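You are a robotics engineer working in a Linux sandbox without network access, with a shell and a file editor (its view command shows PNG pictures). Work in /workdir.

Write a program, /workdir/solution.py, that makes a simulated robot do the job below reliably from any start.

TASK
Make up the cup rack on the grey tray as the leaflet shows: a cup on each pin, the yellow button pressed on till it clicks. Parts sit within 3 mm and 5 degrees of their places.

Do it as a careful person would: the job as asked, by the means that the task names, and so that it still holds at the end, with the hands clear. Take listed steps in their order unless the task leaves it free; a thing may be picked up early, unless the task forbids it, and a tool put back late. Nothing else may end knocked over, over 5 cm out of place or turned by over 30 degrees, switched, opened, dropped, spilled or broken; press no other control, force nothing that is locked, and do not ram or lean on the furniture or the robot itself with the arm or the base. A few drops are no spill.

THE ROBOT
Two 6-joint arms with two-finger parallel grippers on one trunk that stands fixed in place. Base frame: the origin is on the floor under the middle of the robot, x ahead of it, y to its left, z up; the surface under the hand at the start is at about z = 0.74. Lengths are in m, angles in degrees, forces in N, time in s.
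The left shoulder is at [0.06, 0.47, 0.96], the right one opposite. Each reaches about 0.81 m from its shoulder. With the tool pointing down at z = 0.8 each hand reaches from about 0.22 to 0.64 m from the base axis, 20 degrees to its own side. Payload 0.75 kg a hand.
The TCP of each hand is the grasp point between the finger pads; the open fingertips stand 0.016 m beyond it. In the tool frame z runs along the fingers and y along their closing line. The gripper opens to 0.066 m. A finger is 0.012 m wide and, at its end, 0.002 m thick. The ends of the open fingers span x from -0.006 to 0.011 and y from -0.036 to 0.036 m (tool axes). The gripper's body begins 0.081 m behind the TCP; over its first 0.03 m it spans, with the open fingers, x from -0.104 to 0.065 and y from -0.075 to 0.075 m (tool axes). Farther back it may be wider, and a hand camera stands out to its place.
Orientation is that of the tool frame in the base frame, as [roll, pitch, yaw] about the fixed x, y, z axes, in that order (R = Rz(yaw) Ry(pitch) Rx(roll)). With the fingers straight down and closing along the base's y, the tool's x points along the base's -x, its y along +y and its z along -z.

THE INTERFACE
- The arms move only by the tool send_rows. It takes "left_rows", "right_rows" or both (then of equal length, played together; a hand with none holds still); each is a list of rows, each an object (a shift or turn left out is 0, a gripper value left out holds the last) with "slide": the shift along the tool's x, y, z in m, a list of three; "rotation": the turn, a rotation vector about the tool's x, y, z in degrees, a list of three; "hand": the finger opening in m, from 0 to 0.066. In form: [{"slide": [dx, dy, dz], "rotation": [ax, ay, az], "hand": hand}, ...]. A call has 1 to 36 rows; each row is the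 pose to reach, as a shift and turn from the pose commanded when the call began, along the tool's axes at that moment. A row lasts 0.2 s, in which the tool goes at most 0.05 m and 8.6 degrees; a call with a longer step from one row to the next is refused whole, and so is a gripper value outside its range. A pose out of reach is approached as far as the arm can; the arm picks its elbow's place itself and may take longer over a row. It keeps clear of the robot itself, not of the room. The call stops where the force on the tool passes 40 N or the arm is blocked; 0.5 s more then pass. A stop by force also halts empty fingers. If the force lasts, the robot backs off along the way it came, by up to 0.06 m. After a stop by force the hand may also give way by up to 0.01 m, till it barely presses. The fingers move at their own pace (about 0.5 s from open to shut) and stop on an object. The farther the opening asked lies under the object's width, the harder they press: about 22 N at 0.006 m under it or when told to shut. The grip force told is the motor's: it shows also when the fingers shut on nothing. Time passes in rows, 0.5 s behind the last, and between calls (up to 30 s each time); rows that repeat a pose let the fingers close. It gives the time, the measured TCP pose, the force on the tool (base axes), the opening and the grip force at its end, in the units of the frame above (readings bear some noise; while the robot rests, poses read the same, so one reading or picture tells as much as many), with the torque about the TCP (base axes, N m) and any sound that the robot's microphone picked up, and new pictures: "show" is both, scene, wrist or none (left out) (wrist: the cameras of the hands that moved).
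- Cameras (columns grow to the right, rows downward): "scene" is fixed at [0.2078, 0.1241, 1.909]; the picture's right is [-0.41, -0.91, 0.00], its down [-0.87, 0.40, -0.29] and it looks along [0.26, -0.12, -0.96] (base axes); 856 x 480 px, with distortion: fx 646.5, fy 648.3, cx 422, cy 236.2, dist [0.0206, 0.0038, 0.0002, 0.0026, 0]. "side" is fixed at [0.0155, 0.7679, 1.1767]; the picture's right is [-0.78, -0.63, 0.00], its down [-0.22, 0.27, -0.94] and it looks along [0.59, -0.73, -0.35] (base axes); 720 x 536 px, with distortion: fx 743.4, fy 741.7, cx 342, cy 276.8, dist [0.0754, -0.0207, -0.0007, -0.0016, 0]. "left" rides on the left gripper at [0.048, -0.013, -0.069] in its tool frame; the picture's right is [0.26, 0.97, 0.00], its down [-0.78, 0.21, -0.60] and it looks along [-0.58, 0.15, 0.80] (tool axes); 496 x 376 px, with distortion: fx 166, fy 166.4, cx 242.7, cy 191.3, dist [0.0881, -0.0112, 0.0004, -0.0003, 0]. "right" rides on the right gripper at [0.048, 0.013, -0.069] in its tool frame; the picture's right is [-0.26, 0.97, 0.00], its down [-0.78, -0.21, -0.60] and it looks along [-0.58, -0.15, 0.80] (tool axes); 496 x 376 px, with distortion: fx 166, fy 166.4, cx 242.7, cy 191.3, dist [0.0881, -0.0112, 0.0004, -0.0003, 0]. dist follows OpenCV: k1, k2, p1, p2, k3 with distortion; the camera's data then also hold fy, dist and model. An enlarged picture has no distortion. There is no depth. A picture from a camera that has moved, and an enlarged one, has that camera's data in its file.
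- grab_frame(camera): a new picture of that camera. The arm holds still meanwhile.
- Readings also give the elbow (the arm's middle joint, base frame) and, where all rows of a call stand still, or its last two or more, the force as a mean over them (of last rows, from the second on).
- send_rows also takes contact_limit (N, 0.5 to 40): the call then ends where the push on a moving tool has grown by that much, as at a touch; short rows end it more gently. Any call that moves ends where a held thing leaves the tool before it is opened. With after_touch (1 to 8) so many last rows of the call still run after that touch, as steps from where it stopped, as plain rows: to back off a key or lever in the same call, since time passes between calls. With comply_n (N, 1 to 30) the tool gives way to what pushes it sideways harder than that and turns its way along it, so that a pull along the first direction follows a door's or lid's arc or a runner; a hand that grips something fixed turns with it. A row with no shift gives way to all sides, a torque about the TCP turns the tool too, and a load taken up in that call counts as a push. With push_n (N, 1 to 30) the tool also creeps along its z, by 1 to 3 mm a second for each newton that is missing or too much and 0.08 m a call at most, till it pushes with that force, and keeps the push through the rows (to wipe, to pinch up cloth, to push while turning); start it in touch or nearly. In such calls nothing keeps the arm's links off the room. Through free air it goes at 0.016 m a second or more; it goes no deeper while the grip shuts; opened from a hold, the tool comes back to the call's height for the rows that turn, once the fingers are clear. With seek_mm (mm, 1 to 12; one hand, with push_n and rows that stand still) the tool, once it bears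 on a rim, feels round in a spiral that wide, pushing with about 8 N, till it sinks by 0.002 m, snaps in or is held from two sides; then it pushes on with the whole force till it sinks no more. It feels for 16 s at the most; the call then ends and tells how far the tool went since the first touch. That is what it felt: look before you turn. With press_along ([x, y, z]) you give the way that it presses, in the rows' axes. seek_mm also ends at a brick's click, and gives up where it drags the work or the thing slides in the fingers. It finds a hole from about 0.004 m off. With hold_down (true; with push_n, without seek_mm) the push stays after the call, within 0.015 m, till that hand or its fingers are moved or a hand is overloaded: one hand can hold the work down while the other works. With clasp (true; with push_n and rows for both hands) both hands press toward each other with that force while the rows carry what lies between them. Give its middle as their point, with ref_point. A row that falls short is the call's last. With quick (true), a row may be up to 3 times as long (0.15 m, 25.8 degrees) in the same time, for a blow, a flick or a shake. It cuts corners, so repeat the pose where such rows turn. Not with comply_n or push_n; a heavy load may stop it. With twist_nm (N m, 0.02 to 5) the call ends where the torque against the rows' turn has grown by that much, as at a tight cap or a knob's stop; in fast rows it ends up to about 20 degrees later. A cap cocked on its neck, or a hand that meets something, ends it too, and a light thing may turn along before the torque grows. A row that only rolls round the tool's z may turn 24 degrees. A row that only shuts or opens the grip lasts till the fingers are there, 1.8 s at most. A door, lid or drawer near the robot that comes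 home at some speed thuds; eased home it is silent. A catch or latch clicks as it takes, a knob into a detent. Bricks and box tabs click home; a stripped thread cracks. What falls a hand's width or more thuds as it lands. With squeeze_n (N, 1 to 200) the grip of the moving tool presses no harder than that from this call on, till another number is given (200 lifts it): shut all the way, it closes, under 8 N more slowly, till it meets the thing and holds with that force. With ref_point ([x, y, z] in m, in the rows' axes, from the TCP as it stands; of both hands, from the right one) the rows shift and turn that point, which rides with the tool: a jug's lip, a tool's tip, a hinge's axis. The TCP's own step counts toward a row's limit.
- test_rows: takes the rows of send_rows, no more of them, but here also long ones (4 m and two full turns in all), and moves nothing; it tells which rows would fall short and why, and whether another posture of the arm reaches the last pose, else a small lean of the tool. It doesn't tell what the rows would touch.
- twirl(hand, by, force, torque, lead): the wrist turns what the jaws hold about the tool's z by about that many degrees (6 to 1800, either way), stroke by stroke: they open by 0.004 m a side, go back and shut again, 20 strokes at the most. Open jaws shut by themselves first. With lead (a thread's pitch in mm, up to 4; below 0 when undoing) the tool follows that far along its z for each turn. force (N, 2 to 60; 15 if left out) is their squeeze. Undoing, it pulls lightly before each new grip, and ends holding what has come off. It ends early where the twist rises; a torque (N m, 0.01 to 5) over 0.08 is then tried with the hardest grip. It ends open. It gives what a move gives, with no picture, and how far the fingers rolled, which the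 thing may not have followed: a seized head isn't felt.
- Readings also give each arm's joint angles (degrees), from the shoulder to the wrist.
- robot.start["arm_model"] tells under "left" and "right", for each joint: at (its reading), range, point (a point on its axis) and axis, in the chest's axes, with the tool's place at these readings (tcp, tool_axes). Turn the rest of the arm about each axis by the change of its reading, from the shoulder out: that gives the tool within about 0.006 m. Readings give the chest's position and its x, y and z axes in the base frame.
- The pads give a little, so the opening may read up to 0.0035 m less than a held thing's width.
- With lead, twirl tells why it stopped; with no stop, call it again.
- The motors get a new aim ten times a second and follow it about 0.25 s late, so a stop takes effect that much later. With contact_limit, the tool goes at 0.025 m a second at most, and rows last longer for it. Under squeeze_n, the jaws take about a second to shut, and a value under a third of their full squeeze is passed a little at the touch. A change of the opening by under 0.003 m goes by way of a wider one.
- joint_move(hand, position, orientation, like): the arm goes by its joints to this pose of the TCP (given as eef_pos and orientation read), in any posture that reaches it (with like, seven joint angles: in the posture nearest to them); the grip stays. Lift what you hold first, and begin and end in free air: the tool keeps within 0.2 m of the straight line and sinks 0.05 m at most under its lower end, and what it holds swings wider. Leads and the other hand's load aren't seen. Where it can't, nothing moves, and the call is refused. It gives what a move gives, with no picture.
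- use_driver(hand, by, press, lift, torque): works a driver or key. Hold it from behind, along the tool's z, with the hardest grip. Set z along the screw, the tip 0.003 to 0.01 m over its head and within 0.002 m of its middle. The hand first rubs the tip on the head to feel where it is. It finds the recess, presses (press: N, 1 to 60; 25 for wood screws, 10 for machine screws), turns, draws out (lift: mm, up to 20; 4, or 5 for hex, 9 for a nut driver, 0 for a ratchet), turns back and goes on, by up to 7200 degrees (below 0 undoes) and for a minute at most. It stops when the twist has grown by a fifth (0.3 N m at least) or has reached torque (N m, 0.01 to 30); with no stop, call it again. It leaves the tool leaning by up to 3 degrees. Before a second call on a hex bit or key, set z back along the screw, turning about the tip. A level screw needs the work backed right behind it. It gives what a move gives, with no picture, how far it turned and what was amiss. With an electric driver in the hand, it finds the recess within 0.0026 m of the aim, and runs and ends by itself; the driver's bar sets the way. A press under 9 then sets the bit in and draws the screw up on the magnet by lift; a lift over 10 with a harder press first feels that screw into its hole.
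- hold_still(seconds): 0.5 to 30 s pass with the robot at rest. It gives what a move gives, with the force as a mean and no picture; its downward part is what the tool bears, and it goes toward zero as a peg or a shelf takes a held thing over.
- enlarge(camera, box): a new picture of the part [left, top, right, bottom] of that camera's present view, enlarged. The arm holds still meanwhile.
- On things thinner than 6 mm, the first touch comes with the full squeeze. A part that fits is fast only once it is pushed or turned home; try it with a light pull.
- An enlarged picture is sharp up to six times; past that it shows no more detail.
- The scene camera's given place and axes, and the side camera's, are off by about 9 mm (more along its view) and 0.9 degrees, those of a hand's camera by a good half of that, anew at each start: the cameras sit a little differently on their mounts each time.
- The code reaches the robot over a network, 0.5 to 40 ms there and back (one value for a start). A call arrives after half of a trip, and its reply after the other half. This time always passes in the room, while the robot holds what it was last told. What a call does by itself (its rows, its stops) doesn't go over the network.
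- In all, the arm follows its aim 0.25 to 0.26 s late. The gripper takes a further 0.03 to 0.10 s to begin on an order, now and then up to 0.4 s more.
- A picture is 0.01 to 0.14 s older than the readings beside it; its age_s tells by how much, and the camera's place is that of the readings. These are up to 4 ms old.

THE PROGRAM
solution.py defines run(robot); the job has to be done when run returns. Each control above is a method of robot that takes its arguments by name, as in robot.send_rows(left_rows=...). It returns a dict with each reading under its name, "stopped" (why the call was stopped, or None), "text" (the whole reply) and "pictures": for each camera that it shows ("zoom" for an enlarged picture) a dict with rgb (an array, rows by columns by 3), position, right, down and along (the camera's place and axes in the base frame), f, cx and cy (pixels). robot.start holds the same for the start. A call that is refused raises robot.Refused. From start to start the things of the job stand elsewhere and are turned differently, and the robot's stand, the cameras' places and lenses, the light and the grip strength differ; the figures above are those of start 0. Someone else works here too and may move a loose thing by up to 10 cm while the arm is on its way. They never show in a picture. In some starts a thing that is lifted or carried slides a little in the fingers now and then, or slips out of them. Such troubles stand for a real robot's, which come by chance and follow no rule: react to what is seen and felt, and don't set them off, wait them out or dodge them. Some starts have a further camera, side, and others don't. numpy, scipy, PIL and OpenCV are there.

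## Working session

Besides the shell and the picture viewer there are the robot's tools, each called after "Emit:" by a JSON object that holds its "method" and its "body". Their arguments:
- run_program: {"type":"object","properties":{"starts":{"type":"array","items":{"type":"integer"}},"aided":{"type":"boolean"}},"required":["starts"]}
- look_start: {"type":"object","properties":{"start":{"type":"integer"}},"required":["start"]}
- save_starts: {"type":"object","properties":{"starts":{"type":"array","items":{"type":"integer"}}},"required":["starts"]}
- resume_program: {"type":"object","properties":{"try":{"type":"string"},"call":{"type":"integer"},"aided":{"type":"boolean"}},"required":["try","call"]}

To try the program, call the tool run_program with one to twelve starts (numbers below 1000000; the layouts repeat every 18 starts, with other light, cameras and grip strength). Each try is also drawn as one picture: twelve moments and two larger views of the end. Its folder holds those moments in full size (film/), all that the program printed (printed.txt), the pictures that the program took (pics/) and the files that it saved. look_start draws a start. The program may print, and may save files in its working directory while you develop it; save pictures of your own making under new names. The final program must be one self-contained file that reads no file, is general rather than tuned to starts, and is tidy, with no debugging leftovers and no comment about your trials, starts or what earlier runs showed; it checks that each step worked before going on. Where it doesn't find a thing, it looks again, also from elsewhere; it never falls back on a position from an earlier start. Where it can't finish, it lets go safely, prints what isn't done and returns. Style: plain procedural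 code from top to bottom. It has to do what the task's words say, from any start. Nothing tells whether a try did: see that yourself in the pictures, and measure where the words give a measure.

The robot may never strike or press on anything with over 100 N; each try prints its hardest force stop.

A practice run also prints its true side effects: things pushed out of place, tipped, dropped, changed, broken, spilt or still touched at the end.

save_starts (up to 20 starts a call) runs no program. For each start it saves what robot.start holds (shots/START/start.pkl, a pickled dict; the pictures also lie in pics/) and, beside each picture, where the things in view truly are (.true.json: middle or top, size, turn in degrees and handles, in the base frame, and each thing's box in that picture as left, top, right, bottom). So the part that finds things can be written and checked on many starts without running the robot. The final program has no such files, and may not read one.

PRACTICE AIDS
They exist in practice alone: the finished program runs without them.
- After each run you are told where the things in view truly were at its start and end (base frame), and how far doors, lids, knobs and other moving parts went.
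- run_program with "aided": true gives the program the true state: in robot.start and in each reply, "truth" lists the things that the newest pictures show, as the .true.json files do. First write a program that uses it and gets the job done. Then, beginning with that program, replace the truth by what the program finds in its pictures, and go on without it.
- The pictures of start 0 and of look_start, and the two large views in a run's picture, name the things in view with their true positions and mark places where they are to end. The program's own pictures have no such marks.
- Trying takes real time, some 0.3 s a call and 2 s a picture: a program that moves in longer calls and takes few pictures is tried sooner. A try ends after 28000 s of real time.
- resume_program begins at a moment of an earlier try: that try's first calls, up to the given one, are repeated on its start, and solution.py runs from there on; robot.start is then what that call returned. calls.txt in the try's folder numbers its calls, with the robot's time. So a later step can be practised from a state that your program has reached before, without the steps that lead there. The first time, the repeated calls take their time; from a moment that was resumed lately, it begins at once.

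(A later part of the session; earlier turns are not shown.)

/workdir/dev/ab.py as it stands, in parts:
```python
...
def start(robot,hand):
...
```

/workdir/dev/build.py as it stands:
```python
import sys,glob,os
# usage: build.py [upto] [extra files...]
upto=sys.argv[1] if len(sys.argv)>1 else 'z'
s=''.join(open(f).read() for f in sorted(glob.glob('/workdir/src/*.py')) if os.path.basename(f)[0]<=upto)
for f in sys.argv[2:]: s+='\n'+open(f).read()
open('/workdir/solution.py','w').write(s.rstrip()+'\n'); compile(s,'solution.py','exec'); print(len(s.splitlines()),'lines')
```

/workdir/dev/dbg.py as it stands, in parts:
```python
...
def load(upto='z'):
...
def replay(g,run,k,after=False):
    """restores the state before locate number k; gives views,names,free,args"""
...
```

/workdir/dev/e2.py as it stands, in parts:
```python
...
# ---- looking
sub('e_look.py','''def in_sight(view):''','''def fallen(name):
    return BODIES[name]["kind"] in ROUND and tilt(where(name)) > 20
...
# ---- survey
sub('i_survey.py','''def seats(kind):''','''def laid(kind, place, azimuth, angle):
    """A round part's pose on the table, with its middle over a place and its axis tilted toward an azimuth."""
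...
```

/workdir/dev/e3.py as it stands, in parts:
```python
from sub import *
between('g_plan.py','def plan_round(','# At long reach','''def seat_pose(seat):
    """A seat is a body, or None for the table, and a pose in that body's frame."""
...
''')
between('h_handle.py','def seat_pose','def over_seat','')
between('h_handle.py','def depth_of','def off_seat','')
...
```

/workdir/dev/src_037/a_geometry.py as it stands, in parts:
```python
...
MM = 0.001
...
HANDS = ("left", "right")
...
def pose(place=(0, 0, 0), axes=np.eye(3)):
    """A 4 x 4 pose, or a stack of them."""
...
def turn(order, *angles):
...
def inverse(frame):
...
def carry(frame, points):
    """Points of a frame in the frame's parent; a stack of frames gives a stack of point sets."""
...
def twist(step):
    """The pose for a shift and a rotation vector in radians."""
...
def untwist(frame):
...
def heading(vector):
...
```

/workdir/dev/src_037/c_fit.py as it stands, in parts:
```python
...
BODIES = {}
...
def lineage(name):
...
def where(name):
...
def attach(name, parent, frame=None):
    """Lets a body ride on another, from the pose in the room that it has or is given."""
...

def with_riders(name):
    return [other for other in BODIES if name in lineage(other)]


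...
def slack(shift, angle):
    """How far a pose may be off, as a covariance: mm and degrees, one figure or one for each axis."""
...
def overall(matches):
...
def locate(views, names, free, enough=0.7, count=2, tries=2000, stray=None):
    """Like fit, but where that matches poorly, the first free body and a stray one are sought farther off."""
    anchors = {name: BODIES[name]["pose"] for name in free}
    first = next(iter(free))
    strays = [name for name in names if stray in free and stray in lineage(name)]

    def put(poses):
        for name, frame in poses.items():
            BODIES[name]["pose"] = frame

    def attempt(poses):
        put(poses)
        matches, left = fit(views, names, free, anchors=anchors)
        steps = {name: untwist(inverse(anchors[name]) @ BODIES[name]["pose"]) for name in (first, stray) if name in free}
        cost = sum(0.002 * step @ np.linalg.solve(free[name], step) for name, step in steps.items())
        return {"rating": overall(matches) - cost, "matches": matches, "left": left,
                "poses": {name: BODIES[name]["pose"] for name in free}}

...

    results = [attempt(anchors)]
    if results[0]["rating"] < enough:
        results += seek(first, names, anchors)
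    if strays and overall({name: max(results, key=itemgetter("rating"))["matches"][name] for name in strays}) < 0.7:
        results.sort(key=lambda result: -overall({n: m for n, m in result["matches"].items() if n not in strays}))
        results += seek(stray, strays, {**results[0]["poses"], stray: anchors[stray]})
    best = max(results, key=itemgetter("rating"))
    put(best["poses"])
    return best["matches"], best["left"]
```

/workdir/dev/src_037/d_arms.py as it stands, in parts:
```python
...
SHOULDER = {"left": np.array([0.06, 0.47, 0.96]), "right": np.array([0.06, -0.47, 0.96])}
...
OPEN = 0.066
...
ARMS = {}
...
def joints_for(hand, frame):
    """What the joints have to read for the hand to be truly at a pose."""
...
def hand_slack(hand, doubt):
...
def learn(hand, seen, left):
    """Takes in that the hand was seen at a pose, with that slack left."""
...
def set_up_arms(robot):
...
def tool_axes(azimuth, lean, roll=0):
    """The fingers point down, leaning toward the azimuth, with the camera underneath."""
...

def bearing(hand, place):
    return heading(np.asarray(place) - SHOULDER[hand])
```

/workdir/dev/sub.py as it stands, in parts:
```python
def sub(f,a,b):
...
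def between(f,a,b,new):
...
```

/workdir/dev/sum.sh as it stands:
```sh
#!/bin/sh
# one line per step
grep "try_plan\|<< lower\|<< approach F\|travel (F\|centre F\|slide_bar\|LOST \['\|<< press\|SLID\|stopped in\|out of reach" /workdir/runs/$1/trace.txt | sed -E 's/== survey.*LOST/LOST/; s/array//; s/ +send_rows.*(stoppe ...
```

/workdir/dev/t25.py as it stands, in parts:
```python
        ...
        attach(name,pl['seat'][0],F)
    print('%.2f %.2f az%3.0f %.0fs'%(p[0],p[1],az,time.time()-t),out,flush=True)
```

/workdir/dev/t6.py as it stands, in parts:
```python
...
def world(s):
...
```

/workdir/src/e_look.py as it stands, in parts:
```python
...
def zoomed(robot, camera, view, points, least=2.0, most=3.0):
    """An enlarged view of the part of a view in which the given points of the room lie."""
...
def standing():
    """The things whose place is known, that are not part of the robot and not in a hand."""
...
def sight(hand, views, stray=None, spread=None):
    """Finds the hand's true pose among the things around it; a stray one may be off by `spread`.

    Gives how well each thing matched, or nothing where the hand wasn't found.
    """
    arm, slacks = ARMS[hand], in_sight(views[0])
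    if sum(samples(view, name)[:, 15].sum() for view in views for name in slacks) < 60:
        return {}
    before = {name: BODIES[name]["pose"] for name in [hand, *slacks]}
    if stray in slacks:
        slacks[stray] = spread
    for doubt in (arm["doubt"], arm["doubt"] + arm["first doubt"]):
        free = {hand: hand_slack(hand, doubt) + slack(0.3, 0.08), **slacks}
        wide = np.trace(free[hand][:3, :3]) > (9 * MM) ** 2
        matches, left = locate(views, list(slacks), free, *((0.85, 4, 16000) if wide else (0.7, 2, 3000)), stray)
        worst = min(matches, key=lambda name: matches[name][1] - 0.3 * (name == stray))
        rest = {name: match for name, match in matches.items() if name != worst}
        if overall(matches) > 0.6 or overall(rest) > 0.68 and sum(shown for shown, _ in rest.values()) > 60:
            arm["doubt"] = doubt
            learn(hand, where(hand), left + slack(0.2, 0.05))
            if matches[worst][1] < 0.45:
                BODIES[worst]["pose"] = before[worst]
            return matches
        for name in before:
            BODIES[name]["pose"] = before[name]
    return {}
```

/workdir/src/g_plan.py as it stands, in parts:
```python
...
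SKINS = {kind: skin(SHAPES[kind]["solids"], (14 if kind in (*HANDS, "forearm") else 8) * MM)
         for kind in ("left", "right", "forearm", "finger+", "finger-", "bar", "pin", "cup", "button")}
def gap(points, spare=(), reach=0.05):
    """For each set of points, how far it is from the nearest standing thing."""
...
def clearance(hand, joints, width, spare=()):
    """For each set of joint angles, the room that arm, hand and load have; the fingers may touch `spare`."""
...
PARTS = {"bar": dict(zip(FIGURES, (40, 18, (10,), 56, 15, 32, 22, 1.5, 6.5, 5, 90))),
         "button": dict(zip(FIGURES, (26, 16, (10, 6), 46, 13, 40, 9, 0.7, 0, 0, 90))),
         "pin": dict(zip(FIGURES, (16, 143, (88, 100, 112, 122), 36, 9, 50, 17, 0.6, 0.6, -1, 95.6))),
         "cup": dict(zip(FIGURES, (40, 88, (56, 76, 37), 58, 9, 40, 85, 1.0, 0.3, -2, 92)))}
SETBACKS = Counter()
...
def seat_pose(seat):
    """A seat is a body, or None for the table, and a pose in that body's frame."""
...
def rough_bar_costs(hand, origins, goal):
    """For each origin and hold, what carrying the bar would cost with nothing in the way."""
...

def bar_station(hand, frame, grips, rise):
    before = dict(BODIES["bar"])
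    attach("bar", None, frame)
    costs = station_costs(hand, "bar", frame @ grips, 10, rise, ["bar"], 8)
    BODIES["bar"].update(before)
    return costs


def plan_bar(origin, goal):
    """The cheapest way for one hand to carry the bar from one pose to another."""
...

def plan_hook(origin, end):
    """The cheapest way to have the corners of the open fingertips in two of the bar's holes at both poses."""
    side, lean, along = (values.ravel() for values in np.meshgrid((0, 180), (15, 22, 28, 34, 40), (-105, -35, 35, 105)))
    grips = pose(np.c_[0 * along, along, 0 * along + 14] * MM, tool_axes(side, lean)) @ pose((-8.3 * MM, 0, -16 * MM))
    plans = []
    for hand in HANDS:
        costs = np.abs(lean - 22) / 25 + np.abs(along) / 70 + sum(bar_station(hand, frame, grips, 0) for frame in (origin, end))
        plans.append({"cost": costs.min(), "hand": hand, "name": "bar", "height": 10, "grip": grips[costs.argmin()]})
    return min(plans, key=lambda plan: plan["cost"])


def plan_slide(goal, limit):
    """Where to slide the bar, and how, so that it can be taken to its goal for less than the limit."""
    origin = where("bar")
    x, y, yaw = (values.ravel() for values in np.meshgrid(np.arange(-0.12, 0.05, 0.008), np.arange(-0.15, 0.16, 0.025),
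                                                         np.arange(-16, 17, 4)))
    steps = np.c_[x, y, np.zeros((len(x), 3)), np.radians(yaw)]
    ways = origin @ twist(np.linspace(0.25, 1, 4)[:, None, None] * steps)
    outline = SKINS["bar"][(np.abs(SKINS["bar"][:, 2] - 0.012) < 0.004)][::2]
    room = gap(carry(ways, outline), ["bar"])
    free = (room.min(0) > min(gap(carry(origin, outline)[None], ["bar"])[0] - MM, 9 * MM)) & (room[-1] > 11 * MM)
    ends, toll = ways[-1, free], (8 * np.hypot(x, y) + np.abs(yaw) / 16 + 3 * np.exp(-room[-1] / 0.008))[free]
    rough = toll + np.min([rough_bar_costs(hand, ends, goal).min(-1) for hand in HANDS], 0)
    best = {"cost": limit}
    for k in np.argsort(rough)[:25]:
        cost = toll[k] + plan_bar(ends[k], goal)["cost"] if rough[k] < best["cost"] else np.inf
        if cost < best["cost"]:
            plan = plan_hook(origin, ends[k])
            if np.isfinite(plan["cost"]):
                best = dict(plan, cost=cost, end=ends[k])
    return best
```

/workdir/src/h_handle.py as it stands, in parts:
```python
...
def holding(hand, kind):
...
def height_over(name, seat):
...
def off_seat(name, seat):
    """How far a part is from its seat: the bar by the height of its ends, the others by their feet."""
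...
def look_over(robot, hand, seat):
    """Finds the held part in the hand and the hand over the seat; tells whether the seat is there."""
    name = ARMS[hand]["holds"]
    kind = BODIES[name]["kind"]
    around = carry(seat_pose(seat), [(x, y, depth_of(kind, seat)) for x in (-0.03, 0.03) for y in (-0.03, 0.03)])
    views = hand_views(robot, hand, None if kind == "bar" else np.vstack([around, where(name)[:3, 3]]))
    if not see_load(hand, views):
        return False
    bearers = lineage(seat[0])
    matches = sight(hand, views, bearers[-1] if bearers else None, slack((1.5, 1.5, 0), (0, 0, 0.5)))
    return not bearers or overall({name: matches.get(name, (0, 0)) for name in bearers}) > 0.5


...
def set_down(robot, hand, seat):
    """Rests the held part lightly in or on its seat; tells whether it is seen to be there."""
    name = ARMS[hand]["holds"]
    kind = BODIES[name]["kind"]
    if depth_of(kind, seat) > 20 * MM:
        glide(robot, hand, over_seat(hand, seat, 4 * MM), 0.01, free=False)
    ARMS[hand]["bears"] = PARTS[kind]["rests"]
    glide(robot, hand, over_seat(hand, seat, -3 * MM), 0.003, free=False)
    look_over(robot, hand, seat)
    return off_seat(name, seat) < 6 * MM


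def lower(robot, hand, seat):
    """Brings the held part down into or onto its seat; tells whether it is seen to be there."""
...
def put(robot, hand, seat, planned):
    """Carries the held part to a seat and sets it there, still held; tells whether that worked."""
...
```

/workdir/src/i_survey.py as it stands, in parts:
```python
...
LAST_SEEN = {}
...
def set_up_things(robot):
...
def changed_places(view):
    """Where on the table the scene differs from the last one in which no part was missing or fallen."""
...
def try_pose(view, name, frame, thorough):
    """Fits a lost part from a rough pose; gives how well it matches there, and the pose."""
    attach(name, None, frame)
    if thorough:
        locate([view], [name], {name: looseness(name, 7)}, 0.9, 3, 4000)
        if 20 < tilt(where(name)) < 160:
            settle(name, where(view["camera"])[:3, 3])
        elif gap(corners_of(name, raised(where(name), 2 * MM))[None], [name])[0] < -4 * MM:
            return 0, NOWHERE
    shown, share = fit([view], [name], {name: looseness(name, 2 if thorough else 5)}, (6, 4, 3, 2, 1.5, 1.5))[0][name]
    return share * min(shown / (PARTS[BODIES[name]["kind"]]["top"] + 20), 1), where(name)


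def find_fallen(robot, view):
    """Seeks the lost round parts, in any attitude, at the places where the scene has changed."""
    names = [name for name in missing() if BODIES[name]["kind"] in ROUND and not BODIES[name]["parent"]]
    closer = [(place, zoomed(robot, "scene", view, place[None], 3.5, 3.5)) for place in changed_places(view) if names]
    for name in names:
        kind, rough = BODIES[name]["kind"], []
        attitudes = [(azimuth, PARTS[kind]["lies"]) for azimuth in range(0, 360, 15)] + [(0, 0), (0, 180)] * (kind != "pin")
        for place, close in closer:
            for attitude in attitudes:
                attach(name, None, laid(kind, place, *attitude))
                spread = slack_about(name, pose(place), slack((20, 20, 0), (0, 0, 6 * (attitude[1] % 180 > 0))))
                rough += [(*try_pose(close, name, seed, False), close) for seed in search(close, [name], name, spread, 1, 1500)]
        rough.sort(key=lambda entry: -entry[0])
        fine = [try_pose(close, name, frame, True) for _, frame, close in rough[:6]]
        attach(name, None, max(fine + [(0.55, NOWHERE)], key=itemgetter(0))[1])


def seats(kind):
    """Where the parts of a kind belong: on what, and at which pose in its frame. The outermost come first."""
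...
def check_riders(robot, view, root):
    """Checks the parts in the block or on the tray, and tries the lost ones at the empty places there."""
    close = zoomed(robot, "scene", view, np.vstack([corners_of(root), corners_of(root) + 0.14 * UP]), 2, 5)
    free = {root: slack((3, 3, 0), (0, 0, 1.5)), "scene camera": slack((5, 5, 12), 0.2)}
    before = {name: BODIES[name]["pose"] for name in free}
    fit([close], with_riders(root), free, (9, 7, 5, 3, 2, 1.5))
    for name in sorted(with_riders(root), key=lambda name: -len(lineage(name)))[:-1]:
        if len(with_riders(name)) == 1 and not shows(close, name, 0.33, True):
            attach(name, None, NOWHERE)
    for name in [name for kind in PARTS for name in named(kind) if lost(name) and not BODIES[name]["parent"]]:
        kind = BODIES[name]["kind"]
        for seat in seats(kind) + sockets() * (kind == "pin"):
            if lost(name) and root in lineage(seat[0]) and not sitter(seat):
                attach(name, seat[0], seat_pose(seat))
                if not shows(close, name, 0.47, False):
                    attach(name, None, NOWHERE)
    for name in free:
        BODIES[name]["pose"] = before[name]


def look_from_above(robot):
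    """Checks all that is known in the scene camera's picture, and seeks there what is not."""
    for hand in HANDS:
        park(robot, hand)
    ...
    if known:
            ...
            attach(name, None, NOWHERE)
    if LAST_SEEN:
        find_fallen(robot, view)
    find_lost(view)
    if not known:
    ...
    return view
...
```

```bash
cd /workdir/dev && cp -r ../src src_038 && cat > fix1.py <<'EOF'
from sub import *
sub('i_survey.py','''    return share * min(shown / (PARTS[BODIES[name]["kind"]]["top"] + 20), 1), where(name)''','''    return share * min(shown / (0.6 * PARTS[BODIES[name]["kind"]]["top"] + 10), 1), where(name)''')
sub('i_survey.py','''    closer = [(place, zoomed(robot, "scene", view, place[None], 3.5, 3.5)) for place in changed_places(view) if names]
''','''    places = changed_places(view) if names and LAST_SEEN else []
    closer = [(place, zoomed(robot, "scene", view, place[None], 3.5, 3.5)) for place in places]
''')
sub('i_survey.py','''    if LAST_SEEN:
        find_fallen(robot, view)
''','''    find_fallen(robot, view)
''')
between('e_look.py','''    for doubt in (arm["doubt"], arm["doubt"] + arm["first doubt"]):''',None,'''    best = {"rating": 0.53}
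    for doubt in (arm["doubt"], arm["doubt"] + arm["first doubt"]):
        if best["rating"] > 0.6:
            break
        free = {hand: hand_slack(hand, doubt) + slack(0.3, 0.08), **slacks}
        wide = np.trace(free[hand][:3, :3]) > (9 * MM) ** 2
        matches, left = locate(views, list(slacks), free, *((0.85, 4, 16000) if wide else (0.7, 2, 3000)), stray)
        worst = min(matches, key=lambda name: matches[name][1] - 0.3 * (name == stray))
        rest = {name: match for name, match in matches.items() if name != worst}
        rating = max(overall(matches), (overall(rest) - 0.08) * (sum(shown for shown, _ in rest.values()) > 60))
        if rating - 0.08 * wide > best["rating"]:
            best = {"rating": rating - 0.08 * wide, "doubt": doubt, "left": left, "matches": matches,
                    "poses": {name: BODIES[name]["pose"] for name in before if name != worst or matches[name][1] > 0.45}}
        set_poses(before)
    if "poses" not in best:
        return {}
    set_poses(best["poses"])
    arm["doubt"] = best["doubt"]
    learn(hand, where(hand), best["left"] + slack(0.2, 0.05))
    return best["matches"]


''')
sub('e_look.py','''    before = {name: BODIES[name]["pose"] for name in [hand, *slacks]}
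''','''    before = poses_of([hand, *slacks])
''')
sub('e_look.py','''"poses": {name: BODIES[name]["pose"] for name in before if name != worst or matches[name][1] > 0.45}}''','''"poses": poses_of(name for name in before if name != worst or matches[name][1] > 0.45)}''')
sub('c_fit.py','''def with_riders(name):''','''def poses_of(names):
    return {name: BODIES[name]["pose"] for name in names}


def set_poses(poses):
    for name, frame in poses.items():
        BODIES[name]["pose"] = frame


def with_riders(name):''')
sub('c_fit.py','''    anchors = {name: BODIES[name]["pose"] for name in free}
    first =''','''    anchors = poses_of(free)
    first =''')
sub('c_fit.py','''    def put(poses):
        for name, frame in poses.items():
            BODIES[name]["pose"] = frame

    def attempt(poses):
        put(poses)''','''    def attempt(poses):
        set_poses(poses)''')
sub('c_fit.py','''        return {"rating": overall(matches) - cost, "matches": matches, "left": left,
                "poses": {name: BODIES[name]["pose"] for name in free}}''','''        return {"rating": overall(matches) - cost, "matches": matches, "left": left, "poses": poses_of(free)}''')
sub('c_fit.py','''        put(poses)
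        return [attempt''','''        set_poses(poses)
        return [attempt''')
sub('c_fit.py','''    put(best["poses"])''','''    set_poses(best["poses"])''')
sub('i_survey.py','''    before = {name: BODIES[name]["pose"] for name in free}
''','''    before = poses_of(free)
''')
sub('i_survey.py','''    for name in free:
        BODIES[name]["pose"] = before[name]
''','''    set_poses(before)
''')
sub('h_handle.py','''    bearers = lineage(seat[0])
    matches = sight(hand, views, bearers[-1] if bearers else None, slack((1.5, 1.5, 0), (0, 0, 0.5)))
    return not bearers or overall({name: matches.get(name, (0, 0)) for name in bearers}) > 0.5
''','''    root = lineage(seat[0])[-1] if seat[0] else None
    matches = sight(hand, views, root, slack((1.5, 1.5, 0), (0, 0, 0.5)))
    return not root or (overall({name: matches.get(name, (0, 0)) for name in with_riders(root)}) > 0.5
                        and matches.get(seat[0], (0, 1))[1] > 0.3)
''')
sub('h_handle.py','''    return off_seat(name, seat) < 6 * MM


def lower''','''    return off_seat(name, seat) < (6 if seat[0] else 18) * MM


def lower''')
sub('h_handle.py','''            if height_over(name, seat) < max(depth - 5 * MM, 4 * MM) and finish(robot, hand, seat) \\
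                    and holding(hand, kind):
                return True''','''            entered = height_over(name, seat) < (depth - 5 * MM if seat[0] else 15 * MM)
            if entered and finish(robot, hand, seat) and holding(hand, kind):
                return True''')
between('g_plan.py','''def plan_hook(origin, end):''','''def plan_slide''','''def plan_hook(origin, end):
    """The cheapest way to keep the corners of the open fingertips in two of the bar's holes from one pose to another."""
    side, lean, along = (values.ravel() for values in np.meshgrid((0, 180), (15, 22, 28, 34, 40), (-105, -35, 35, 105)))
    grips = pose(np.c_[0 * along, along, 0 * along + 14] * MM, tool_axes(side, lean)) @ pose((-8.3 * MM, 0, -16 * MM))
    way = origin @ twist(np.linspace(0, 1, 9)[:, None] * untwist(inverse(origin) @ end))
    plans = []
    for hand in HANDS:
        room = clearance(hand, joints_for(hand, way[:, None] @ grips).reshape(-1, 6), OPEN, ["bar"]).reshape(9, -1).min(0)
        costs = np.abs(lean - 22) / 25 + np.abs(along) / 70 + np.where(room > 5 * MM, 9 * np.exp(-room / (8 * MM)), np.inf)
        costs += sum(bar_station(hand, frame, grips, 0, len(grips)) for frame in (origin, end))
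        plans.append({"cost": costs.min(), "hand": hand, "name": "bar", "height": 10, "grip": grips[costs.argmin()]})
    return min(plans, key=itemgetter("cost"))


''')
sub('g_plan.py','''def bar_station(hand, frame, grips, rise):''','''def bar_station(hand, frame, grips, rise, most=8):''')
sub('g_plan.py','''["bar"], 8)''','''["bar"], most)''')
sub('g_plan.py','''            if np.isfinite(plan["cost"]):
                best = dict(plan, cost=cost, end=ends[k])''','''            cost += max(plan["cost"] - 5, 0) / 2
            if cost < best["cost"]:
                best = dict(plan, cost=cost, end=ends[k])''')
sub('d_arms.py','''def bearing(hand, place):
    return heading(np.asarray(place) - SHOULDER[hand])


''','')
EOF
python3 fix1.py; grep -n "bearing" ../src/*.py; cat dbg.py | head -40; cat > t27.py <<'EOF'
# dry run of the bar plans
from dbg import *
import json,time,types
g=load('z'); globals().update({k:v for k,v in g.items() if k!='__name__'})
import t6
LF=[(228,17,1),(231,42,3),(219,-115,3),(238,34,0),(124,33,-3),(217,-25,6),(207,121,4),(193,-10,-1),(232,14,-1),(213,-29,2),(216,-37,-2),(205,-45,0),(229,43,2),(231,55,1),(224,-80,1),(207,-104,1),(195,25,-7),(236,21,-3)]
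for s in map(int,sys.argv[1:]) if sys.argv[1:] else range(18):
    t6.world(s); T={n:t6.where(n) for n in t6.standing()}
    st=pickle.load(open(f'/workdir/shots/{s}/start.pkl','rb')); BODIES.clear(); ARMS.clear(); SETBACKS.clear(); R=types.SimpleNamespace(start=st); set_up_arms(R); set_up_things(R); t=time.time()
    for n,p in T.items():
        if n[:3]=='pin': pass
        elif n[:3]=='cup': attach('cup '+n[3:],None,p)
        else: attach(n,None,p)
    for n,p in T.items():
        if n[:3]=='pin': attach('pin '+n[3:],'block',p)
    attach('leaflet',None,where('tray')@pose((LF[s][0]*MM,LF[s][1]*MM,0),turn('z',LF[s][2])))
    for h in HANDS:
        side=np.sign(SHOULDER[h][1]); BODIES[h]['pose']=pose(SHOULDER[h] + (0.09, 0.3 * side, 0.11), tool_axes(73 * side, 10))
    seat=seats('bar')[0]
    if (where("bar")[:3, 1] @ where("tray")[:3, 1]) < 0: attach("bar", None, where("bar") @ pose(axes=turn("z", 180)))
    out=''
    for _ in range(3):
        p=plan_bar(where('bar'),seat_pose(seat)); out+=' direct %.1f'%p['cost']
        if p['cost']<=6: break
        sl=plan_slide(seat_pose(seat),p['cost']-1.5)
        if 'end' not in sl: out+=' no slide'; break
        hk=plan_hook(where('bar'),sl['end']); way=where('bar')@twist(np.linspace(0,1,9)[:,None]*untwist(inverse(where('bar'))@sl['end']))
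        room=clearance(sl['hand'],joints_for(sl['hand'],way@sl['grip']),OPEN,['bar']).min()
        d=untwist(inverse(where('bar'))@sl['end'])
        out+=' slide %.1f hook %.1f room %.0f %s d %s'%(sl['cost'],hk['cost'],room*1e3,sl['hand'],np.r_[d[:2]*1e3,np.degrees(d[5])].round()); attach('bar',None,sl['end'])
    print(s,'%.0fs'%(time.time()-t),out,flush=True)
EOF
timeout 550 python3 t27.py > t27.out 2>&1; cat t27.out
```

```text
import numpy as np, cv2, glob, pickle, sys, os
np.set_printoptions(precision=2,suppress=True,linewidth=200)
def load(upto='z'):
    g={'__name__':'sol'}
    for f in sorted(glob.glob('/workdir/src/*.py')):
        if os.path.basename(f)[0]<=upto: exec(compile(open(f).read(),f,'exec'),g)
    return g
def overlay(g,view,names,s=2,reach=1.5,gain=1.5):
    im=np.clip(view['image'][:,:,::-1]*gain,0,255).astype('u1'); im=cv2.resize(im,None,fx=s,fy=s,interpolation=cv2.INTER_CUBIC)
    for n in names:
        rows=g['samples'](view,n)
        if not len(rows): continue
        _,px,nr,sg=g['in_image'](view,g['inverse'](g['where'](view['camera']))@g['where'](n),rows)
        off,cl=g['find_edges'](view,px,nr,sg,reach)
        for p,o,c in zip(px,off,cl):
            col=(0,255,0) if c>.2 and abs(o)<1 else (0,200,255) if c>.2 else (0,0,255)
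            x,y=np.round((p+.5)*s-.5).astype(int); im[max(y,0):y+(2 if s>1 else 1),max(x,0):x+(2 if s>1 else 1)]=col
    return im
def replay(g,run,k,after=False):
    """restores the state before locate number k; gives views,names,free,args"""
    S=pickle.load(open(f'/workdir/runs/{run}/states.pkl','rb')); _,B,A,ids,names,free,a,kw,*post=[s for s in S if s[0]==k][0]
    if after:
        for n,p in post[0].items(): B[n]['pose']=p
    g['BODIES'].clear(); g['BODIES'].update(B); g['ARMS'].clear(); g['ARMS'].update(A); V=[]
    for i in ids:
        p,c=pickle.load(open(f'/workdir/runs/{run}/ov/p%03d.pkl'%i,'rb')); p['rgb']=cv2.imdecode(p['rgb'],1); V.append(g['make_view'](p,c))
    return V,names,free,a,kw
def six(g,T): s=g['untwist'](T); return np.r_[s[:3]*1e3,np.degrees(s[3:])]
0 5s  direct 28.2 slide 11.7 hook 3.0 room 19 left d [ 0. 50. 16.] direct 10.0 no slide
1 0s  direct 3.7
2 6s  direct 8.9 slide 2.8 hook 1.5 room 22 left d [-32. 100.   0.] direct 1.9
3 8s  direct inf slide 8.9 hook 4.0 room 20 right d [-56. -25.   0.] direct 8.3 no slide
4 0s  direct 2.6
5 10s  direct inf slide 11.8 hook 7.2 room 9 left d [-24. 100.   4.] direct 9.4 no slide
6 3s  direct inf slide 27.6 hook 3.1 room 21 right d [-24.  -0.   4.] direct 26.7 no slide
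7 4s  direct 16.6 slide 7.1 hook 2.3 room 22 right d [  0. -50.  -0.] direct 6.2 no slide
8 5s  direct 9.3 slide 6.9 hook 3.4 room 14 left d [-64. 150.   0.] direct 5.6
9 10s  direct inf slide 12.6 hook 5.6 room 12 left d [-32.  75.   8.] direct 11.0 no slide
10 7s  direct 11.9 slide 3.6 hook 5.3 room 10 right d [   0. -100.   -0.] direct 2.5
11 9s  direct inf slide 8.2 hook 7.4 room 9 right d [-40. -75.   0.] direct 5.9
12 6s  direct 15.0 slide 7.1 hook 1.4 room 23 left d [-64.  50.   4.] direct 6.1 no slide
13 5s  direct inf slide 7.9 hook 2.5 room 21 right d [-32. -25. -16.] direct 5.9
14 5s  direct 8.9 slide 2.7 hook 1.1 room 28 left d [-32. 150.   0.] direct 1.4
15 5s  direct inf slide 4.3 hook 2.4 room 24 right d [ -16. -125.   -0.] direct 3.3
16 4s  direct 21.6 slide 4.4 hook 2.6 room 19 right d [  -8. -125.    0.] direct 3.1
17 5s  direct inf slide 11.0 hook 3.2 room 19 left d [-48.  25.  -4.] direct 10.1 no slide
```

```bash
cd /workdir && python3 dev/build.py z dev/harness.py
```

```text
2040 lines
```

Emit:
{"method": "run_program", "body": {"starts": [119,118]}}

```text
start 119: the program ran to its end; ended at 121 s after 37 calls; force stops 0; side effects: none; picture: runs/039_start119/film.png
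truly, at the start (base frame, m): rack bar middle [0.648, -0.087, 0.749], turned -87.0 degrees; mandrel pin middle [0.442, -0.349, 0.824], turned -76.0 degrees; trimmed cup middle [0.41, 0.164, 0.784], turned 54.0 degrees; mandrel pin middle [0.501, -0.334, 0.824], turned -76.0 degrees; trimmed cup middle [0.31, 0.147, 0.784], turned -103.0 degrees; mandrel pin middle [0.559, -0.32, 0.824], turned -76.0 degrees; trimmed cup middle [0.483, 0.284, 0.784], turned -164.0 degrees; mandrel pin middle [0.486, -0.4, 0.824], turned -76.0 degrees; trimmed cup middle [0.409, 0.257, 0.784], turned 8.0 degrees; mandrel pin middle [0.544, -0.385, 0.824], turned -76.0 degrees; trimmed cup middle [0.584, 0.234, 0.784], turned 45.0 degrees; lot button middle [0.76, -0.389, 0.748], turned -20.0 degrees; pin block middle [0.508, -0.363, 0.755], turned -76.0 degrees; grey set-up tray middle [0.488, -0.09, 0.761], turned -90.0 degrees
truly, at the end (base frame, m): rack bar middle [0.648, -0.087, 0.749], turned -87.0 degrees; mandrel pin middle [0.442, -0.349, 0.824], turned -76.0 degrees; trimmed cup middle [0.41, 0.164, 0.784], turned 54.0 degrees; mandrel pin middle [0.501, -0.334, 0.824], turned -76.0 degrees; trimmed cup middle [0.31, 0.147, 0.784], turned -103.0 degrees; mandrel pin middle [0.559, -0.32, 0.824], turned -76.0 degrees; trimmed cup middle [0.483, 0.284, 0.784], turned -164.0 degrees; mandrel pin middle [0.486, -0.4, 0.824], turned -76.0 degrees; trimmed cup middle [0.409, 0.257, 0.784], turned 8.0 degrees; mandrel pin middle [0.544, -0.385, 0.824], turned -76.0 degrees; trimmed cup middle [0.584, 0.234, 0.784], turned 45.0 degrees; lot button middle [0.76, -0.389, 0.748], turned -20.0 degrees; brown mailer right front ear middle [0.376, 0.825, 0.741], turned to -0.0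 degrees (shut 90.0, open 0.0); brown mailer front wall middle [0.375, 0.94, 0.741], turned to 0.0 degrees (shut 90.0, open 0.0)
truly, parts that move: brown mailer right front ear turns from 90 (shut) to 0 (open) degrees: -0 at the start, -0 to -0 on the way, -0 at the end; brown mailer front wall turns from 90 (shut) to 0 (open) degrees: 0 at the start, 0 to 0 on the way, 0 at the end
Not done: 1 x bar not in place.
Not done: 1 x button not in place.
Not done: 5 x pin not in place.
Not done: 5 x cup not in place.

start 118: the program ran to its end; ended at 901 s after 664 calls; force stops 0; side effects: none; picture: runs/039_start118/film.png
truly, at the start (base frame, m): rack bar middle [0.633, -0.147, 0.749], turned -98.0 degrees; mandrel pin middle [0.407, -0.338, 0.824], turned -102.0 degrees; trimmed cup middle [0.645, 0.128, 0.784], turned -64.0 degrees; mandrel pin middle [0.465, -0.35, 0.824], turned -102.0 degrees; trimmed cup middle [0.504, 0.202, 0.784], turned -124.0 degrees; mandrel pin middle [0.524, -0.362, 0.824], turned -102.0 degrees; trimmed cup middle [0.285, 0.089, 0.784], turned 161.0 degrees; mandrel pin middle [0.424, -0.403, 0.824], turned -102.0 degrees; trimmed cup middle [0.542, 0.348, 0.784], turned -120.0 degrees; mandrel pin middle [0.483, -0.415, 0.824], turned -102.0 degrees; trimmed cup middle [0.722, 0.25, 0.784], turned 77.0 degrees; lot button middle [0.391, -0.218, 0.748], turned -85.0 degrees; grey set-up tray middle [0.488, -0.09, 0.761], turned -90.0 degrees; pin block middle [0.459, -0.38, 0.755], turned -102.0 degrees
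truly, at the end (base frame, m): rack bar middle [0.489, -0.089, 0.769], turned -90.0 degrees; mandrel pin middle [0.488, -0.16, 0.832], turned -66.0 degrees; trimmed cup middle [0.488, -0.018, 0.863], turned -104.0 degrees; mandrel pin middle [0.488, -0.09, 0.832], turned -114.0 degrees; trimmed cup middle [0.487, -0.159, 0.863], turned -135.0 degrees; mandrel pin middle [0.489, -0.02, 0.832], turned -55.0 degrees; trimmed cup middle [0.487, -0.23, 0.863], turned 129.0 degrees; mandrel pin middle [0.488, -0.23, 0.832], turned -107.0 degrees; trimmed cup middle [0.489, 0.051, 0.863], turned -147.0 degrees; mandrel pin middle [0.488, 0.051, 0.832], turned -110.0 degrees; trimmed cup middle [0.488, -0.091, 0.863], turned -140.0 degrees; lot button middle [0.442, 0.015, 0.766], turned -47.0 degrees; brown mailer right front ear middle [0.376, 0.825, 0.741], turned to -0.0 degrees (shut 90.0, open 0.0)
truly, parts that move: brown mailer right front ear turns from 90 (shut) to 0 (open) degrees: -0 at the start, -0 to -0 on the way, -0 at the end; brown mailer front wall turns from 90 (shut) to 0 (open) degrees: 0 at the start, 0 to 0 on the way, 0 at the end; brown mailer right wall top turns from 90 (shut) to 0 (open) degrees: 0 at the start, 0 to 0 on the way, 0 at the end; brown mailer right inner wall turns from 90 (shut) to 0 (open) degrees: 0 at the start, 0 to 0 on the way, 0 at the end
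```

```bash
cd /workdir && grep -v "send_rows\|joint_move\|  err " runs/039_start119/trace.txt | cut -c1-230 | head -40; sh dev/sum.sh 039_start118
```

```text
[0 c2 4s] << travel (True, 'left')
[0 c4 9s] << travel (True, 'right')
[0 c5 11s] << find ('tray', array([497.7, -93.3]))
[0 c5 12s] << find ('leaflet', array([ 706.5, -137.3]))
[0 c5 13s] << find ('block', array([ 516.7, -369.1]))
[0 c5 14s] << find ('bar', array([658.4, -91.5]))
[0 c5 14s] << find ('button', array([ 770.9, -396.1]))
[0 c5 14s] << find ('cup 1', array([492.8, 282. ]))
[0 c5 14s] << find ('cup 2', array([594.7, 232.1]))
[0 c5 14s] << find ('cup 3', array([417.9, 255.7]))
[0 c5 14s] << find ('cup 4', array([318.5, 145.2]))
[0 c5 14s] << find ('cup 5', array([419.3, 162.7]))
[1 c7 19s] == survey pin 1:162/0.69 pin 2:160/0.75 pin 3:162/0.76 pin 4:168/0.77 pin 5:170/0.76 LOST []
[1 c8 23s] << travel (True, 'left')
[2 c9 25s]   locate left camera 0.97 step [ 1.   5.8 -1.9 -0.4  0.  -0.2] sd [0.6 0.4 0.4 0.3 0.3 0.1] left+:62/1.0 left-:69/1.0
[3 c9 26s]   locate left 0.88 step [-11.7   6.8   2.4  -1.4  -0.1  -2.7] sd [1.2 1.9 1.4 0.4 0.2 0.2] tray:69/0.9 bar:91/0.7 cup 1:39/0.9 cup 3:44/0.9 cup 4:52/1.0 cup 5:42/0.9
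[3 c9 26s] << look_with_hand (True, 'left', -42)
[3 c10 29s] << travel (True, 'left')
[3 c11 33s] << travel (True, 'right')
[4 c12 35s]   locate right camera 0.95 step [-5.8 -2.4 -6.9 -0.1 -0.1 -0.1] sd [0.7 0.4 0.5 0.3 0.4 0.1] right+:67/1.0 right-:58/0.9
[5 c12 36s]   locate right 0.76 step [-7.  -2.2 -3.8 -5.5 -2.   3.4] sd [1.  1.2 0.6 0.1 0.1 0.2] tray:176/0.8 bar:68/0.7 block:141/0.9 button:15/0.8 pin 1:78/0.7 pin 2:92/0.8 cup 2:21/0.7 pin 3:115/0.7 pin 4:105/0.6 cup 4:46/0.8 
[5 c12 36s] << look_with_hand (True, 'right', -42)
[5 c13 40s] << travel (True, 'right')
[6 c16 44s] == survey tray:167/0.73 leaflet:142/0.83 bar:128/0.77 block:75/0.78 button:22/0.80 cup 1:22/0.94 cup 2:22/0.94 cup 3:21/0.93 cup 4:20/0.93 cup 5:20/0.93 pin 1:162/0.70 pin 2:160/0.75 pin 3:163/0.77 pin 4:168/0.75 pin 5
[6 c16 54s] >> try_plan cost=inf seat tray [ 0.  0. 20.]
[6 c16 54s] << try_plan (False, None)
[7 c19 61s] == survey tray:167/0.72 leaflet:142/0.83 bar:128/0.74 block:75/0.78 button:22/0.79 cup 1:22/0.94 cup 2:22/0.94 cup 3:21/0.93 cup 4:20/0.92 cup 5:20/0.92 pin 1:162/0.70 pin 2:160/0.75 pin 3:163/0.76 pin 4:168/0.75 pin 5
[7 c19 72s] >> try_plan cost=inf seat tray [ 0.  0. 20.]
[7 c19 72s] << try_plan (False, None)
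[8 c22 80s] == survey tray:167/0.72 leaflet:142/0.83 bar:128/0.75 block:75/0.78 button:22/0.79 cup 1:22/0.94 cup 2:22/0.94 cup 3:21/0.93 cup 4:20/0.93 cup 5:20/0.92 pin 1:162/0.69 pin 2:160/0.75 pin 3:163/0.76 pin 4:168/0.76 pin 5
[8 c22 89s] >> try_plan cost=inf seat tray [ 0.  0. 20.]
[8 c22 89s] << try_plan (False, None)
[9 c25 96s] == survey tray:167/0.72 leaflet:142/0.83 bar:128/0.74 block:75/0.78 button:22/0.80 cup 1:22/0.94 cup 2:22/0.94 cup 3:21/0.93 cup 4:20/0.93 cup 5:20/0.92 pin 1:162/0.70 pin 2:160/0.76 pin 3:163/0.77 pin 4:168/0.75 pin 5
[9 c25 106s] >> try_plan cost=inf seat tray [ 0.  0. 20.]
[9 c25 106s] << try_plan (False, None)
[10 c28 114s] == survey tray:167/0.72 leaflet:142/0.83 bar:128/0.75 block:75/0.78 button:22/0.79 cup 1:22/0.94 cup 2:22/0.94 cup 3:21/0.93 cup 4:20/0.93 cup 5:20/0.93 pin 1:162/0.69 pin 2:160/0.75 pin 3:163/0.77 pin 4:168/0.75 pin
[10 c28 125s] >> try_plan cost=inf seat tray [ 0.  0. 20.]
[10 c28 125s] << try_plan (False, None)
[11 c31 133s] == survey tray:167/0.72 leaflet:142/0.83 bar:128/0.77 block:75/0.78 button:22/0.79 cup 1:22/0.94 cup 2:22/0.94 cup 3:21/0.93 cup 4:20/0.93 cup 5:20/0.93 pin 1:162/0.70 pin 2:160/0.76 pin 3:163/0.77 pin 4:168/0.76 pin
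[11 c31 143s] >> try_plan cost=inf seat tray [ 0.  0. 20.]

[6 c17 slide_bar 3.3 right bar h10 | slide_bar (True, ([-6.3, 13.2, 0. , 0. , -0. , 1.4])) | 
[10 c36 2.3 right bar h10 l20 seat tray [ 0. 0. 20.] | lower (True, ([ 0.5, 0.9, 0. , -0. , -0.1])) | (True, 'bar') | 
[25 c78 2.5 right button h10 l20 seat tray [-46.2 105. 18. ] | lower (True, ([ 1.5, 0.6, 1. , 0.1, -0.2])) | press (True, ['snap']) | (True, 'button') | 
[36 c112 0.4 right pin 5 h88 l20 seat bar [ 0. -140. 1.] | lower (True, ([ 1.2, 1.6, -1.1, 0.9, -1.6])) | (True, 'pin 5') | 
[51 c158 0.6 right pin 3 h88 l12 seat bar [ 0. -70. 1.] | lower (True, ([ 0.3, 0.7, -1.3, 0.3, -1. ])) | (True, 'pin 3') | 
[66 c202 1.5 right pin 4 h88 l33 seat bar [ 0. 140. 1.] | lower (True, ([ 0.8, 0.1, -0.7, 0.8, -0.5])) | (True, 'pin 4') | 
[81 c247 0.6 right pin 2 h88 l20 seat bar [0. 0. 1.] | SLID pin 2 True [ 1. -0.9 -10.1 3.4 2.7] | lower (True, ([ 0.4, -0.2, -1.2, -0. , 0.5])) | (True, 'pin 2') | 
[98 c300 0.5 right pin 1 h88 l20 seat bar [ 0. 70. 1.] | lower (True, ([ 0.3, 0.9, -0.5, 2. , -1.5])) | SLID pin 1 True [-0.2 1.6 3.2 1. 0.1] | (True, 'pin 1') | 
[119 c368 0.1 right cup 4 h56 l20 seat pin 5 [ 0. 0. 58.] | lower (True, ([-0.1, 0.2, 5.8, 0.1, 0.1])) | (True, 'cup 4') | 
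[132 c404 5.6 left cup 1 h56 l20 seat None [350. 40. 740.] | SLID cup 1 True [ -1.3 -0.1 -20.7 -0.2 -0.2] | lower (True, ([ 0.6, -1.9, 0.4, -0.1, 0.3])) | (True, 'cup 1') | 
[144 c437 0.6 right cup 1 h56 l20 seat pin 3 [ 0. 0. 58.] | lower (True, ([-0.6, -0.1, 4.8, -0. , -0.1])) | (True, 'cup 1') | 
[157 c479 0.1 left cup 5 h56 l20 seat pin 4 [ 0. 0. 58.] | lower (True, ([ 0.9, -0.5, 3.8, -0.5, -0.7])) | (True, 'cup 5') | 
[170 c524 4.8 left cup 2 h76 l44 seat pin 2 [ 0. 0. 58.] | [173 c538 923s]stopped in row 14 (left hand): the held thing left the to | travel (False, 'left') | (False, 'cup 2') | 
[180 c548 7.9 left cup 2 h56 l55 seat None [310. 80. 740.] | lower (True, ([ 0.4, -2.6, 2.3, -0.5, 0.3])) | (True, 'cup 2') | 
[193 c583 0.5 right cup 2 h56 l20 seat pin 2 [ 0. 0. 58.] | lower (True, ([ 0.6, 0.1, 5.3, -0.1, -0.2])) | (True, 'cup 2') | 
[206 c621 1.6 left cup 3 h76 l33 seat pin 1 [ 0. 0. 58.] | lower (True, ([-0.2, -0. , 4.7, 0.1, 0. ])) | (True, 'cup 3') | 
```

```bash
cd /workdir/dev && cat > t28.py <<'EOF'
from dbg import *
import time
g=load('z'); globals().update({k:v for k,v in g.items() if k!='__name__'})
replay(g,sys.argv[1],int(sys.argv[2]))
if (where("bar")[:3, 1] @ where("tray")[:3, 1]) < 0: attach("bar", None, where("bar") @ pose(axes=turn("z", 180)))
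goal=seat_pose(seats('bar')[0]); origin=where('bar')
print(origin[:3,3],heading(origin[:3,0]), plan_bar(origin,goal)['cost'])
x, y, yaw = (values.ravel() for values in np.meshgrid(np.arange(-0.12, 0.05, 0.008), np.arange(-0.15, 0.16, 0.025), np.arange(-16, 17, 4)))
steps = np.c_[x, y, np.zeros((len(x), 3)), np.radians(yaw)]
ways = origin @ twist(np.linspace(0.25, 1, 4)[:, None, None] * steps)
outline = SKINS["bar"][(np.abs(SKINS["bar"][:, 2] - 0.012) < 0.004)][::2]
room = gap(carry(ways, outline), ["bar"])
free = (room.min(0) > min(gap(carry(origin, outline)[None], ["bar"])[0] - MM, 9 * MM)) & (room[-1] > 11 * MM)
ends, toll = ways[-1, free], (8 * np.hypot(x, y) + np.abs(yaw) / 16 + 3 * np.exp(-room[-1] / 0.008))[free]
rough = toll + np.min([rough_bar_costs(hand, ends, goal).min(-1) for hand in HANDS], 0)
print(free.sum(),np.isfinite(rough).sum())
for k in np.argsort(rough)[:70]:
    t=time.time(); p=plan_bar(ends[k],goal); t1=time.time(); h=plan_hook(origin,ends[k]) if np.isfinite(p['cost']) else {'cost':-1}
    print(np.r_[x[free][k]*1e3,y[free][k]*1e3,yaw[free][k]].round(),'toll %.1f rough %.1f bar %.1f %s hook %.1f'%(toll[k],rough[k],p['cost'],p.get('hand'),h['cost']),h.get('hand'),'%.2f %.2f'%(t1-t,time.time()-t1))
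EOF
timeout 500 python3 t28.py 039_start119 6
```

```text
[ 0.66 -0.09  0.74] 2.734311603720691 inf
433 164
[ -40. -150.    4.] toll 2.1 rough 4.1 bar 6.4 right hook inf left 0.15 0.28
[ -40. -125.    4.] toll 1.8 rough 4.2 bar 6.5 right hook inf left 0.14 0.24
[ -32. -150.    4.] toll 1.8 rough 4.3 bar 6.9 right hook inf left 0.14 0.23
[ -48. -100.    4.] toll 1.8 rough 4.3 bar 4.5 right hook inf left 0.10 0.24
[ -24. -150.    0.] toll 1.6 rough 4.6 bar 8.1 right hook inf left 0.15 0.24
[ -40. -150.    8.] toll 2.5 rough 4.7 bar 6.2 right hook inf left 0.12 0.25
[ -32. -125.    0.] toll 1.7 rough 4.7 bar 6.7 right hook inf left 0.13 0.23
[ -40. -100.    4.] toll 1.4 rough 4.8 bar 5.3 right hook inf left 0.09 0.24
[ -32. -125.    4.] toll 1.5 rough 4.8 bar 7.0 right hook inf left 0.13 0.24
[ -24. -150.    4.] toll 1.6 rough 5.0 bar 7.6 right hook inf left 0.14 0.25
[ -32. -150.    8.] toll 2.0 rough 5.0 bar 7.1 right hook inf left 0.11 0.26
[ -24. -125.    0.] toll 1.3 rough 5.1 bar 7.0 right hook inf left 0.10 0.26
[ -32. -100.    0.] toll 1.2 rough 5.2 bar 5.8 right hook inf left 0.08 0.25
[ -16. -150.    0.] toll 1.4 rough 5.2 bar 8.3 right hook inf left 0.17 0.33
[-40. -75.   0.] toll 1.3 rough 5.3 bar 5.8 right hook inf left 0.08 0.24
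[-48. -75.   4.] toll 1.7 rough 5.4 bar 6.0 right hook inf left 0.09 0.24
[ -32. -125.    8.] toll 1.8 rough 5.5 bar 7.2 right hook inf left 0.10 0.26
[ -32. -100.    4.] toll 1.2 rough 5.5 bar 6.9 right hook inf left 0.09 0.25
[ -24. -125.    4.] toll 1.3 rough 5.5 bar 7.6 right hook inf left 0.10 0.25
[ -16. -150.   -4.] toll 2.0 rough 5.6 bar 9.6 right hook inf left 0.17 0.25
[ -24. -150.    8.] toll 1.9 rough 5.6 bar 8.3 right hook inf left 0.11 0.26
[-40. -75.   4.] toll 1.2 rough 5.8 bar 6.1 right hook inf left 0.07 0.24
[ -16. -150.    4.] toll 1.6 rough 5.9 bar 8.9 right hook inf left 0.13 0.29
[ -24. -100.    0.] toll 1.0 rough 6.0 bar 7.5 right hook inf left 0.09 0.26
[ -16. -125.    0.] toll 1.1 rough 6.0 bar 8.0 right hook inf left 0.10 0.29
[-32. -75.   0.] toll 0.9 rough 6.0 bar 7.1 right hook inf left 0.07 0.26
[ -16. -125.   -4.] toll 1.7 rough 6.1 bar 7.7 right hook inf left 0.14 0.28
[ -24. -100.   -4.] toll 1.7 rough 6.1 bar 6.4 right hook inf left 0.08 0.26
[  -8. -150.    0.] toll 1.3 rough 6.3 bar 10.1 right hook inf left 0.13 0.27
[  -8. -150.   -4.] toll 1.7 rough 6.3 bar 10.6 right hook inf left 0.17 0.28
[ -32. -100.    8.] toll 1.7 rough 6.4 bar 7.6 right hook inf left 0.09 0.27
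[-40. -50.   0.] toll 0.8 rough 6.4 bar 8.0 right hook 10.3 right 0.06 0.25
[ -24. -125.    8.] toll 1.7 rough 6.4 bar 8.4 right hook inf left 0.10 0.29
[ -24. -150.   12.] toll 2.3 rough 6.6 bar 11.3 right hook inf left 0.13 0.29
[ -24. -100.    4.] toll 1.1 rough 6.7 bar 9.0 right hook inf left 0.09 0.27
[-48. -25.  -8.] toll 1.6 rough 6.8 bar 9.0 right hook 4.8 right 0.12 0.24
[ -16. -125.    4.] toll 1.4 rough 6.9 bar 9.7 right hook inf left 0.12 0.28
[ -16. -100.   -4.] toll 1.3 rough 6.9 bar 8.1 right hook inf left 0.08 0.28
[-32. -75.   4.] toll 1.0 rough 6.9 bar 7.9 right hook inf left 0.08 0.27
[ -16. -150.    8.] toll 2.1 rough 6.9 bar 10.7 right hook inf left 0.13 0.30
[  -8. -125.   -4.] toll 1.4 rough 7.0 bar 9.8 right hook inf left 0.12 0.29
[-24. -75.  -4.] toll 1.2 rough 7.0 bar 8.9 right hook inf left 0.10 0.27
[  -8. -125.   -8.] toll 2.1 rough 7.1 bar 9.2 right hook inf left 0.13 0.28
[-48. -25.   0.] toll 0.9 rough 7.1 bar 10.4 right hook 4.6 right 0.09 0.24
[ -16. -100.    0.] toll 0.9 rough 7.2 bar 10.0 right hook inf left 0.11 0.27
[-24. -75.   0.] toll 0.7 rough 7.2 bar 9.9 right hook 10.2 right 0.09 0.25
[-40. -50.   4.] toll 1.1 rough 7.4 bar 9.2 right hook inf left 0.08 0.25
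[  -8. -150.    4.] toll 1.8 rough 7.4 bar 10.4 right hook inf left 0.12 0.29
[   0. -150.   -4.] toll 1.7 rough 7.5 bar 11.7 right hook inf left 0.15 0.29
[-32. -50.  -4.] toll 1.2 rough 7.5 bar 9.6 right hook 6.0 right 0.09 0.26
[  -8. -125.    0.] toll 1.1 rough 7.5 bar 11.1 right hook inf left 0.12 0.27
[ -24. -100.    8.] toll 1.6 rough 7.7 bar 9.8 right hook inf left 0.08 0.26
[-32. -50.   0.] toll 0.6 rough 7.7 bar 10.7 right hook 9.9 right 0.08 0.24
[ -24. -125.   12.] toll 2.4 rough 7.9 bar 8.1 right hook inf left 0.07 0.26
[   0. -150.    0.] toll 1.6 rough 7.9 bar 11.1 right hook inf left 0.11 0.27
[-32. -75.   8.] toll 1.6 rough 8.0 bar 9.0 right hook 9.1 right 0.08 0.24
[  -8. -100.   -8.] toll 1.6 rough 8.0 bar 10.5 right hook 10.1 right 0.10 0.26
[ -16. -125.    8.] toll 2.0 rough 8.0 bar 9.8 right hook inf left 0.09 0.26
[ -16. -100.    4.] toll 1.2 rough 8.1 bar 10.3 right hook inf left 0.08 0.25
[-56.  -0.  -4.] toll 1.1 rough 8.2 bar 12.5 right hook 3.4 right 0.11 0.22
[-24. -75.   4.] toll 0.9 rough 8.3 bar 11.5 right hook 9.0 right 0.09 0.24
[-16. -75.  -8.] toll 1.6 rough 8.4 bar 10.2 right hook 8.1 right 0.09 0.24
[  -8. -125.    4.] toll 1.6 rough 8.4 bar 11.5 right hook inf left 0.08 0.28
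[  -8. -100.   -4.] toll 1.1 rough 8.4 bar 10.8 right hook inf left 0.10 0.24
[-16. -75.  -4.] toll 1.0 rough 8.5 bar 11.1 right hook 8.0 right 0.08 0.23
[   0. -125.   -8.] toll 2.2 rough 8.5 bar 10.9 right hook inf left 0.10 0.25
[-40. -25.  -4.] toll 1.3 rough 8.6 bar 9.8 right hook 4.2 right 0.08 0.23
[-40. -25.   0.] toll 0.5 rough 8.7 bar 11.4 right hook 4.2 right 0.08 0.22
[   0. -125.   -4.] toll 1.5 rough 8.8 bar 11.9 right hook inf left 0.10 0.25
[-32. -50.   4.] toll 0.8 rough 8.8 bar 12.1 right hook inf left 0.07 0.23
```

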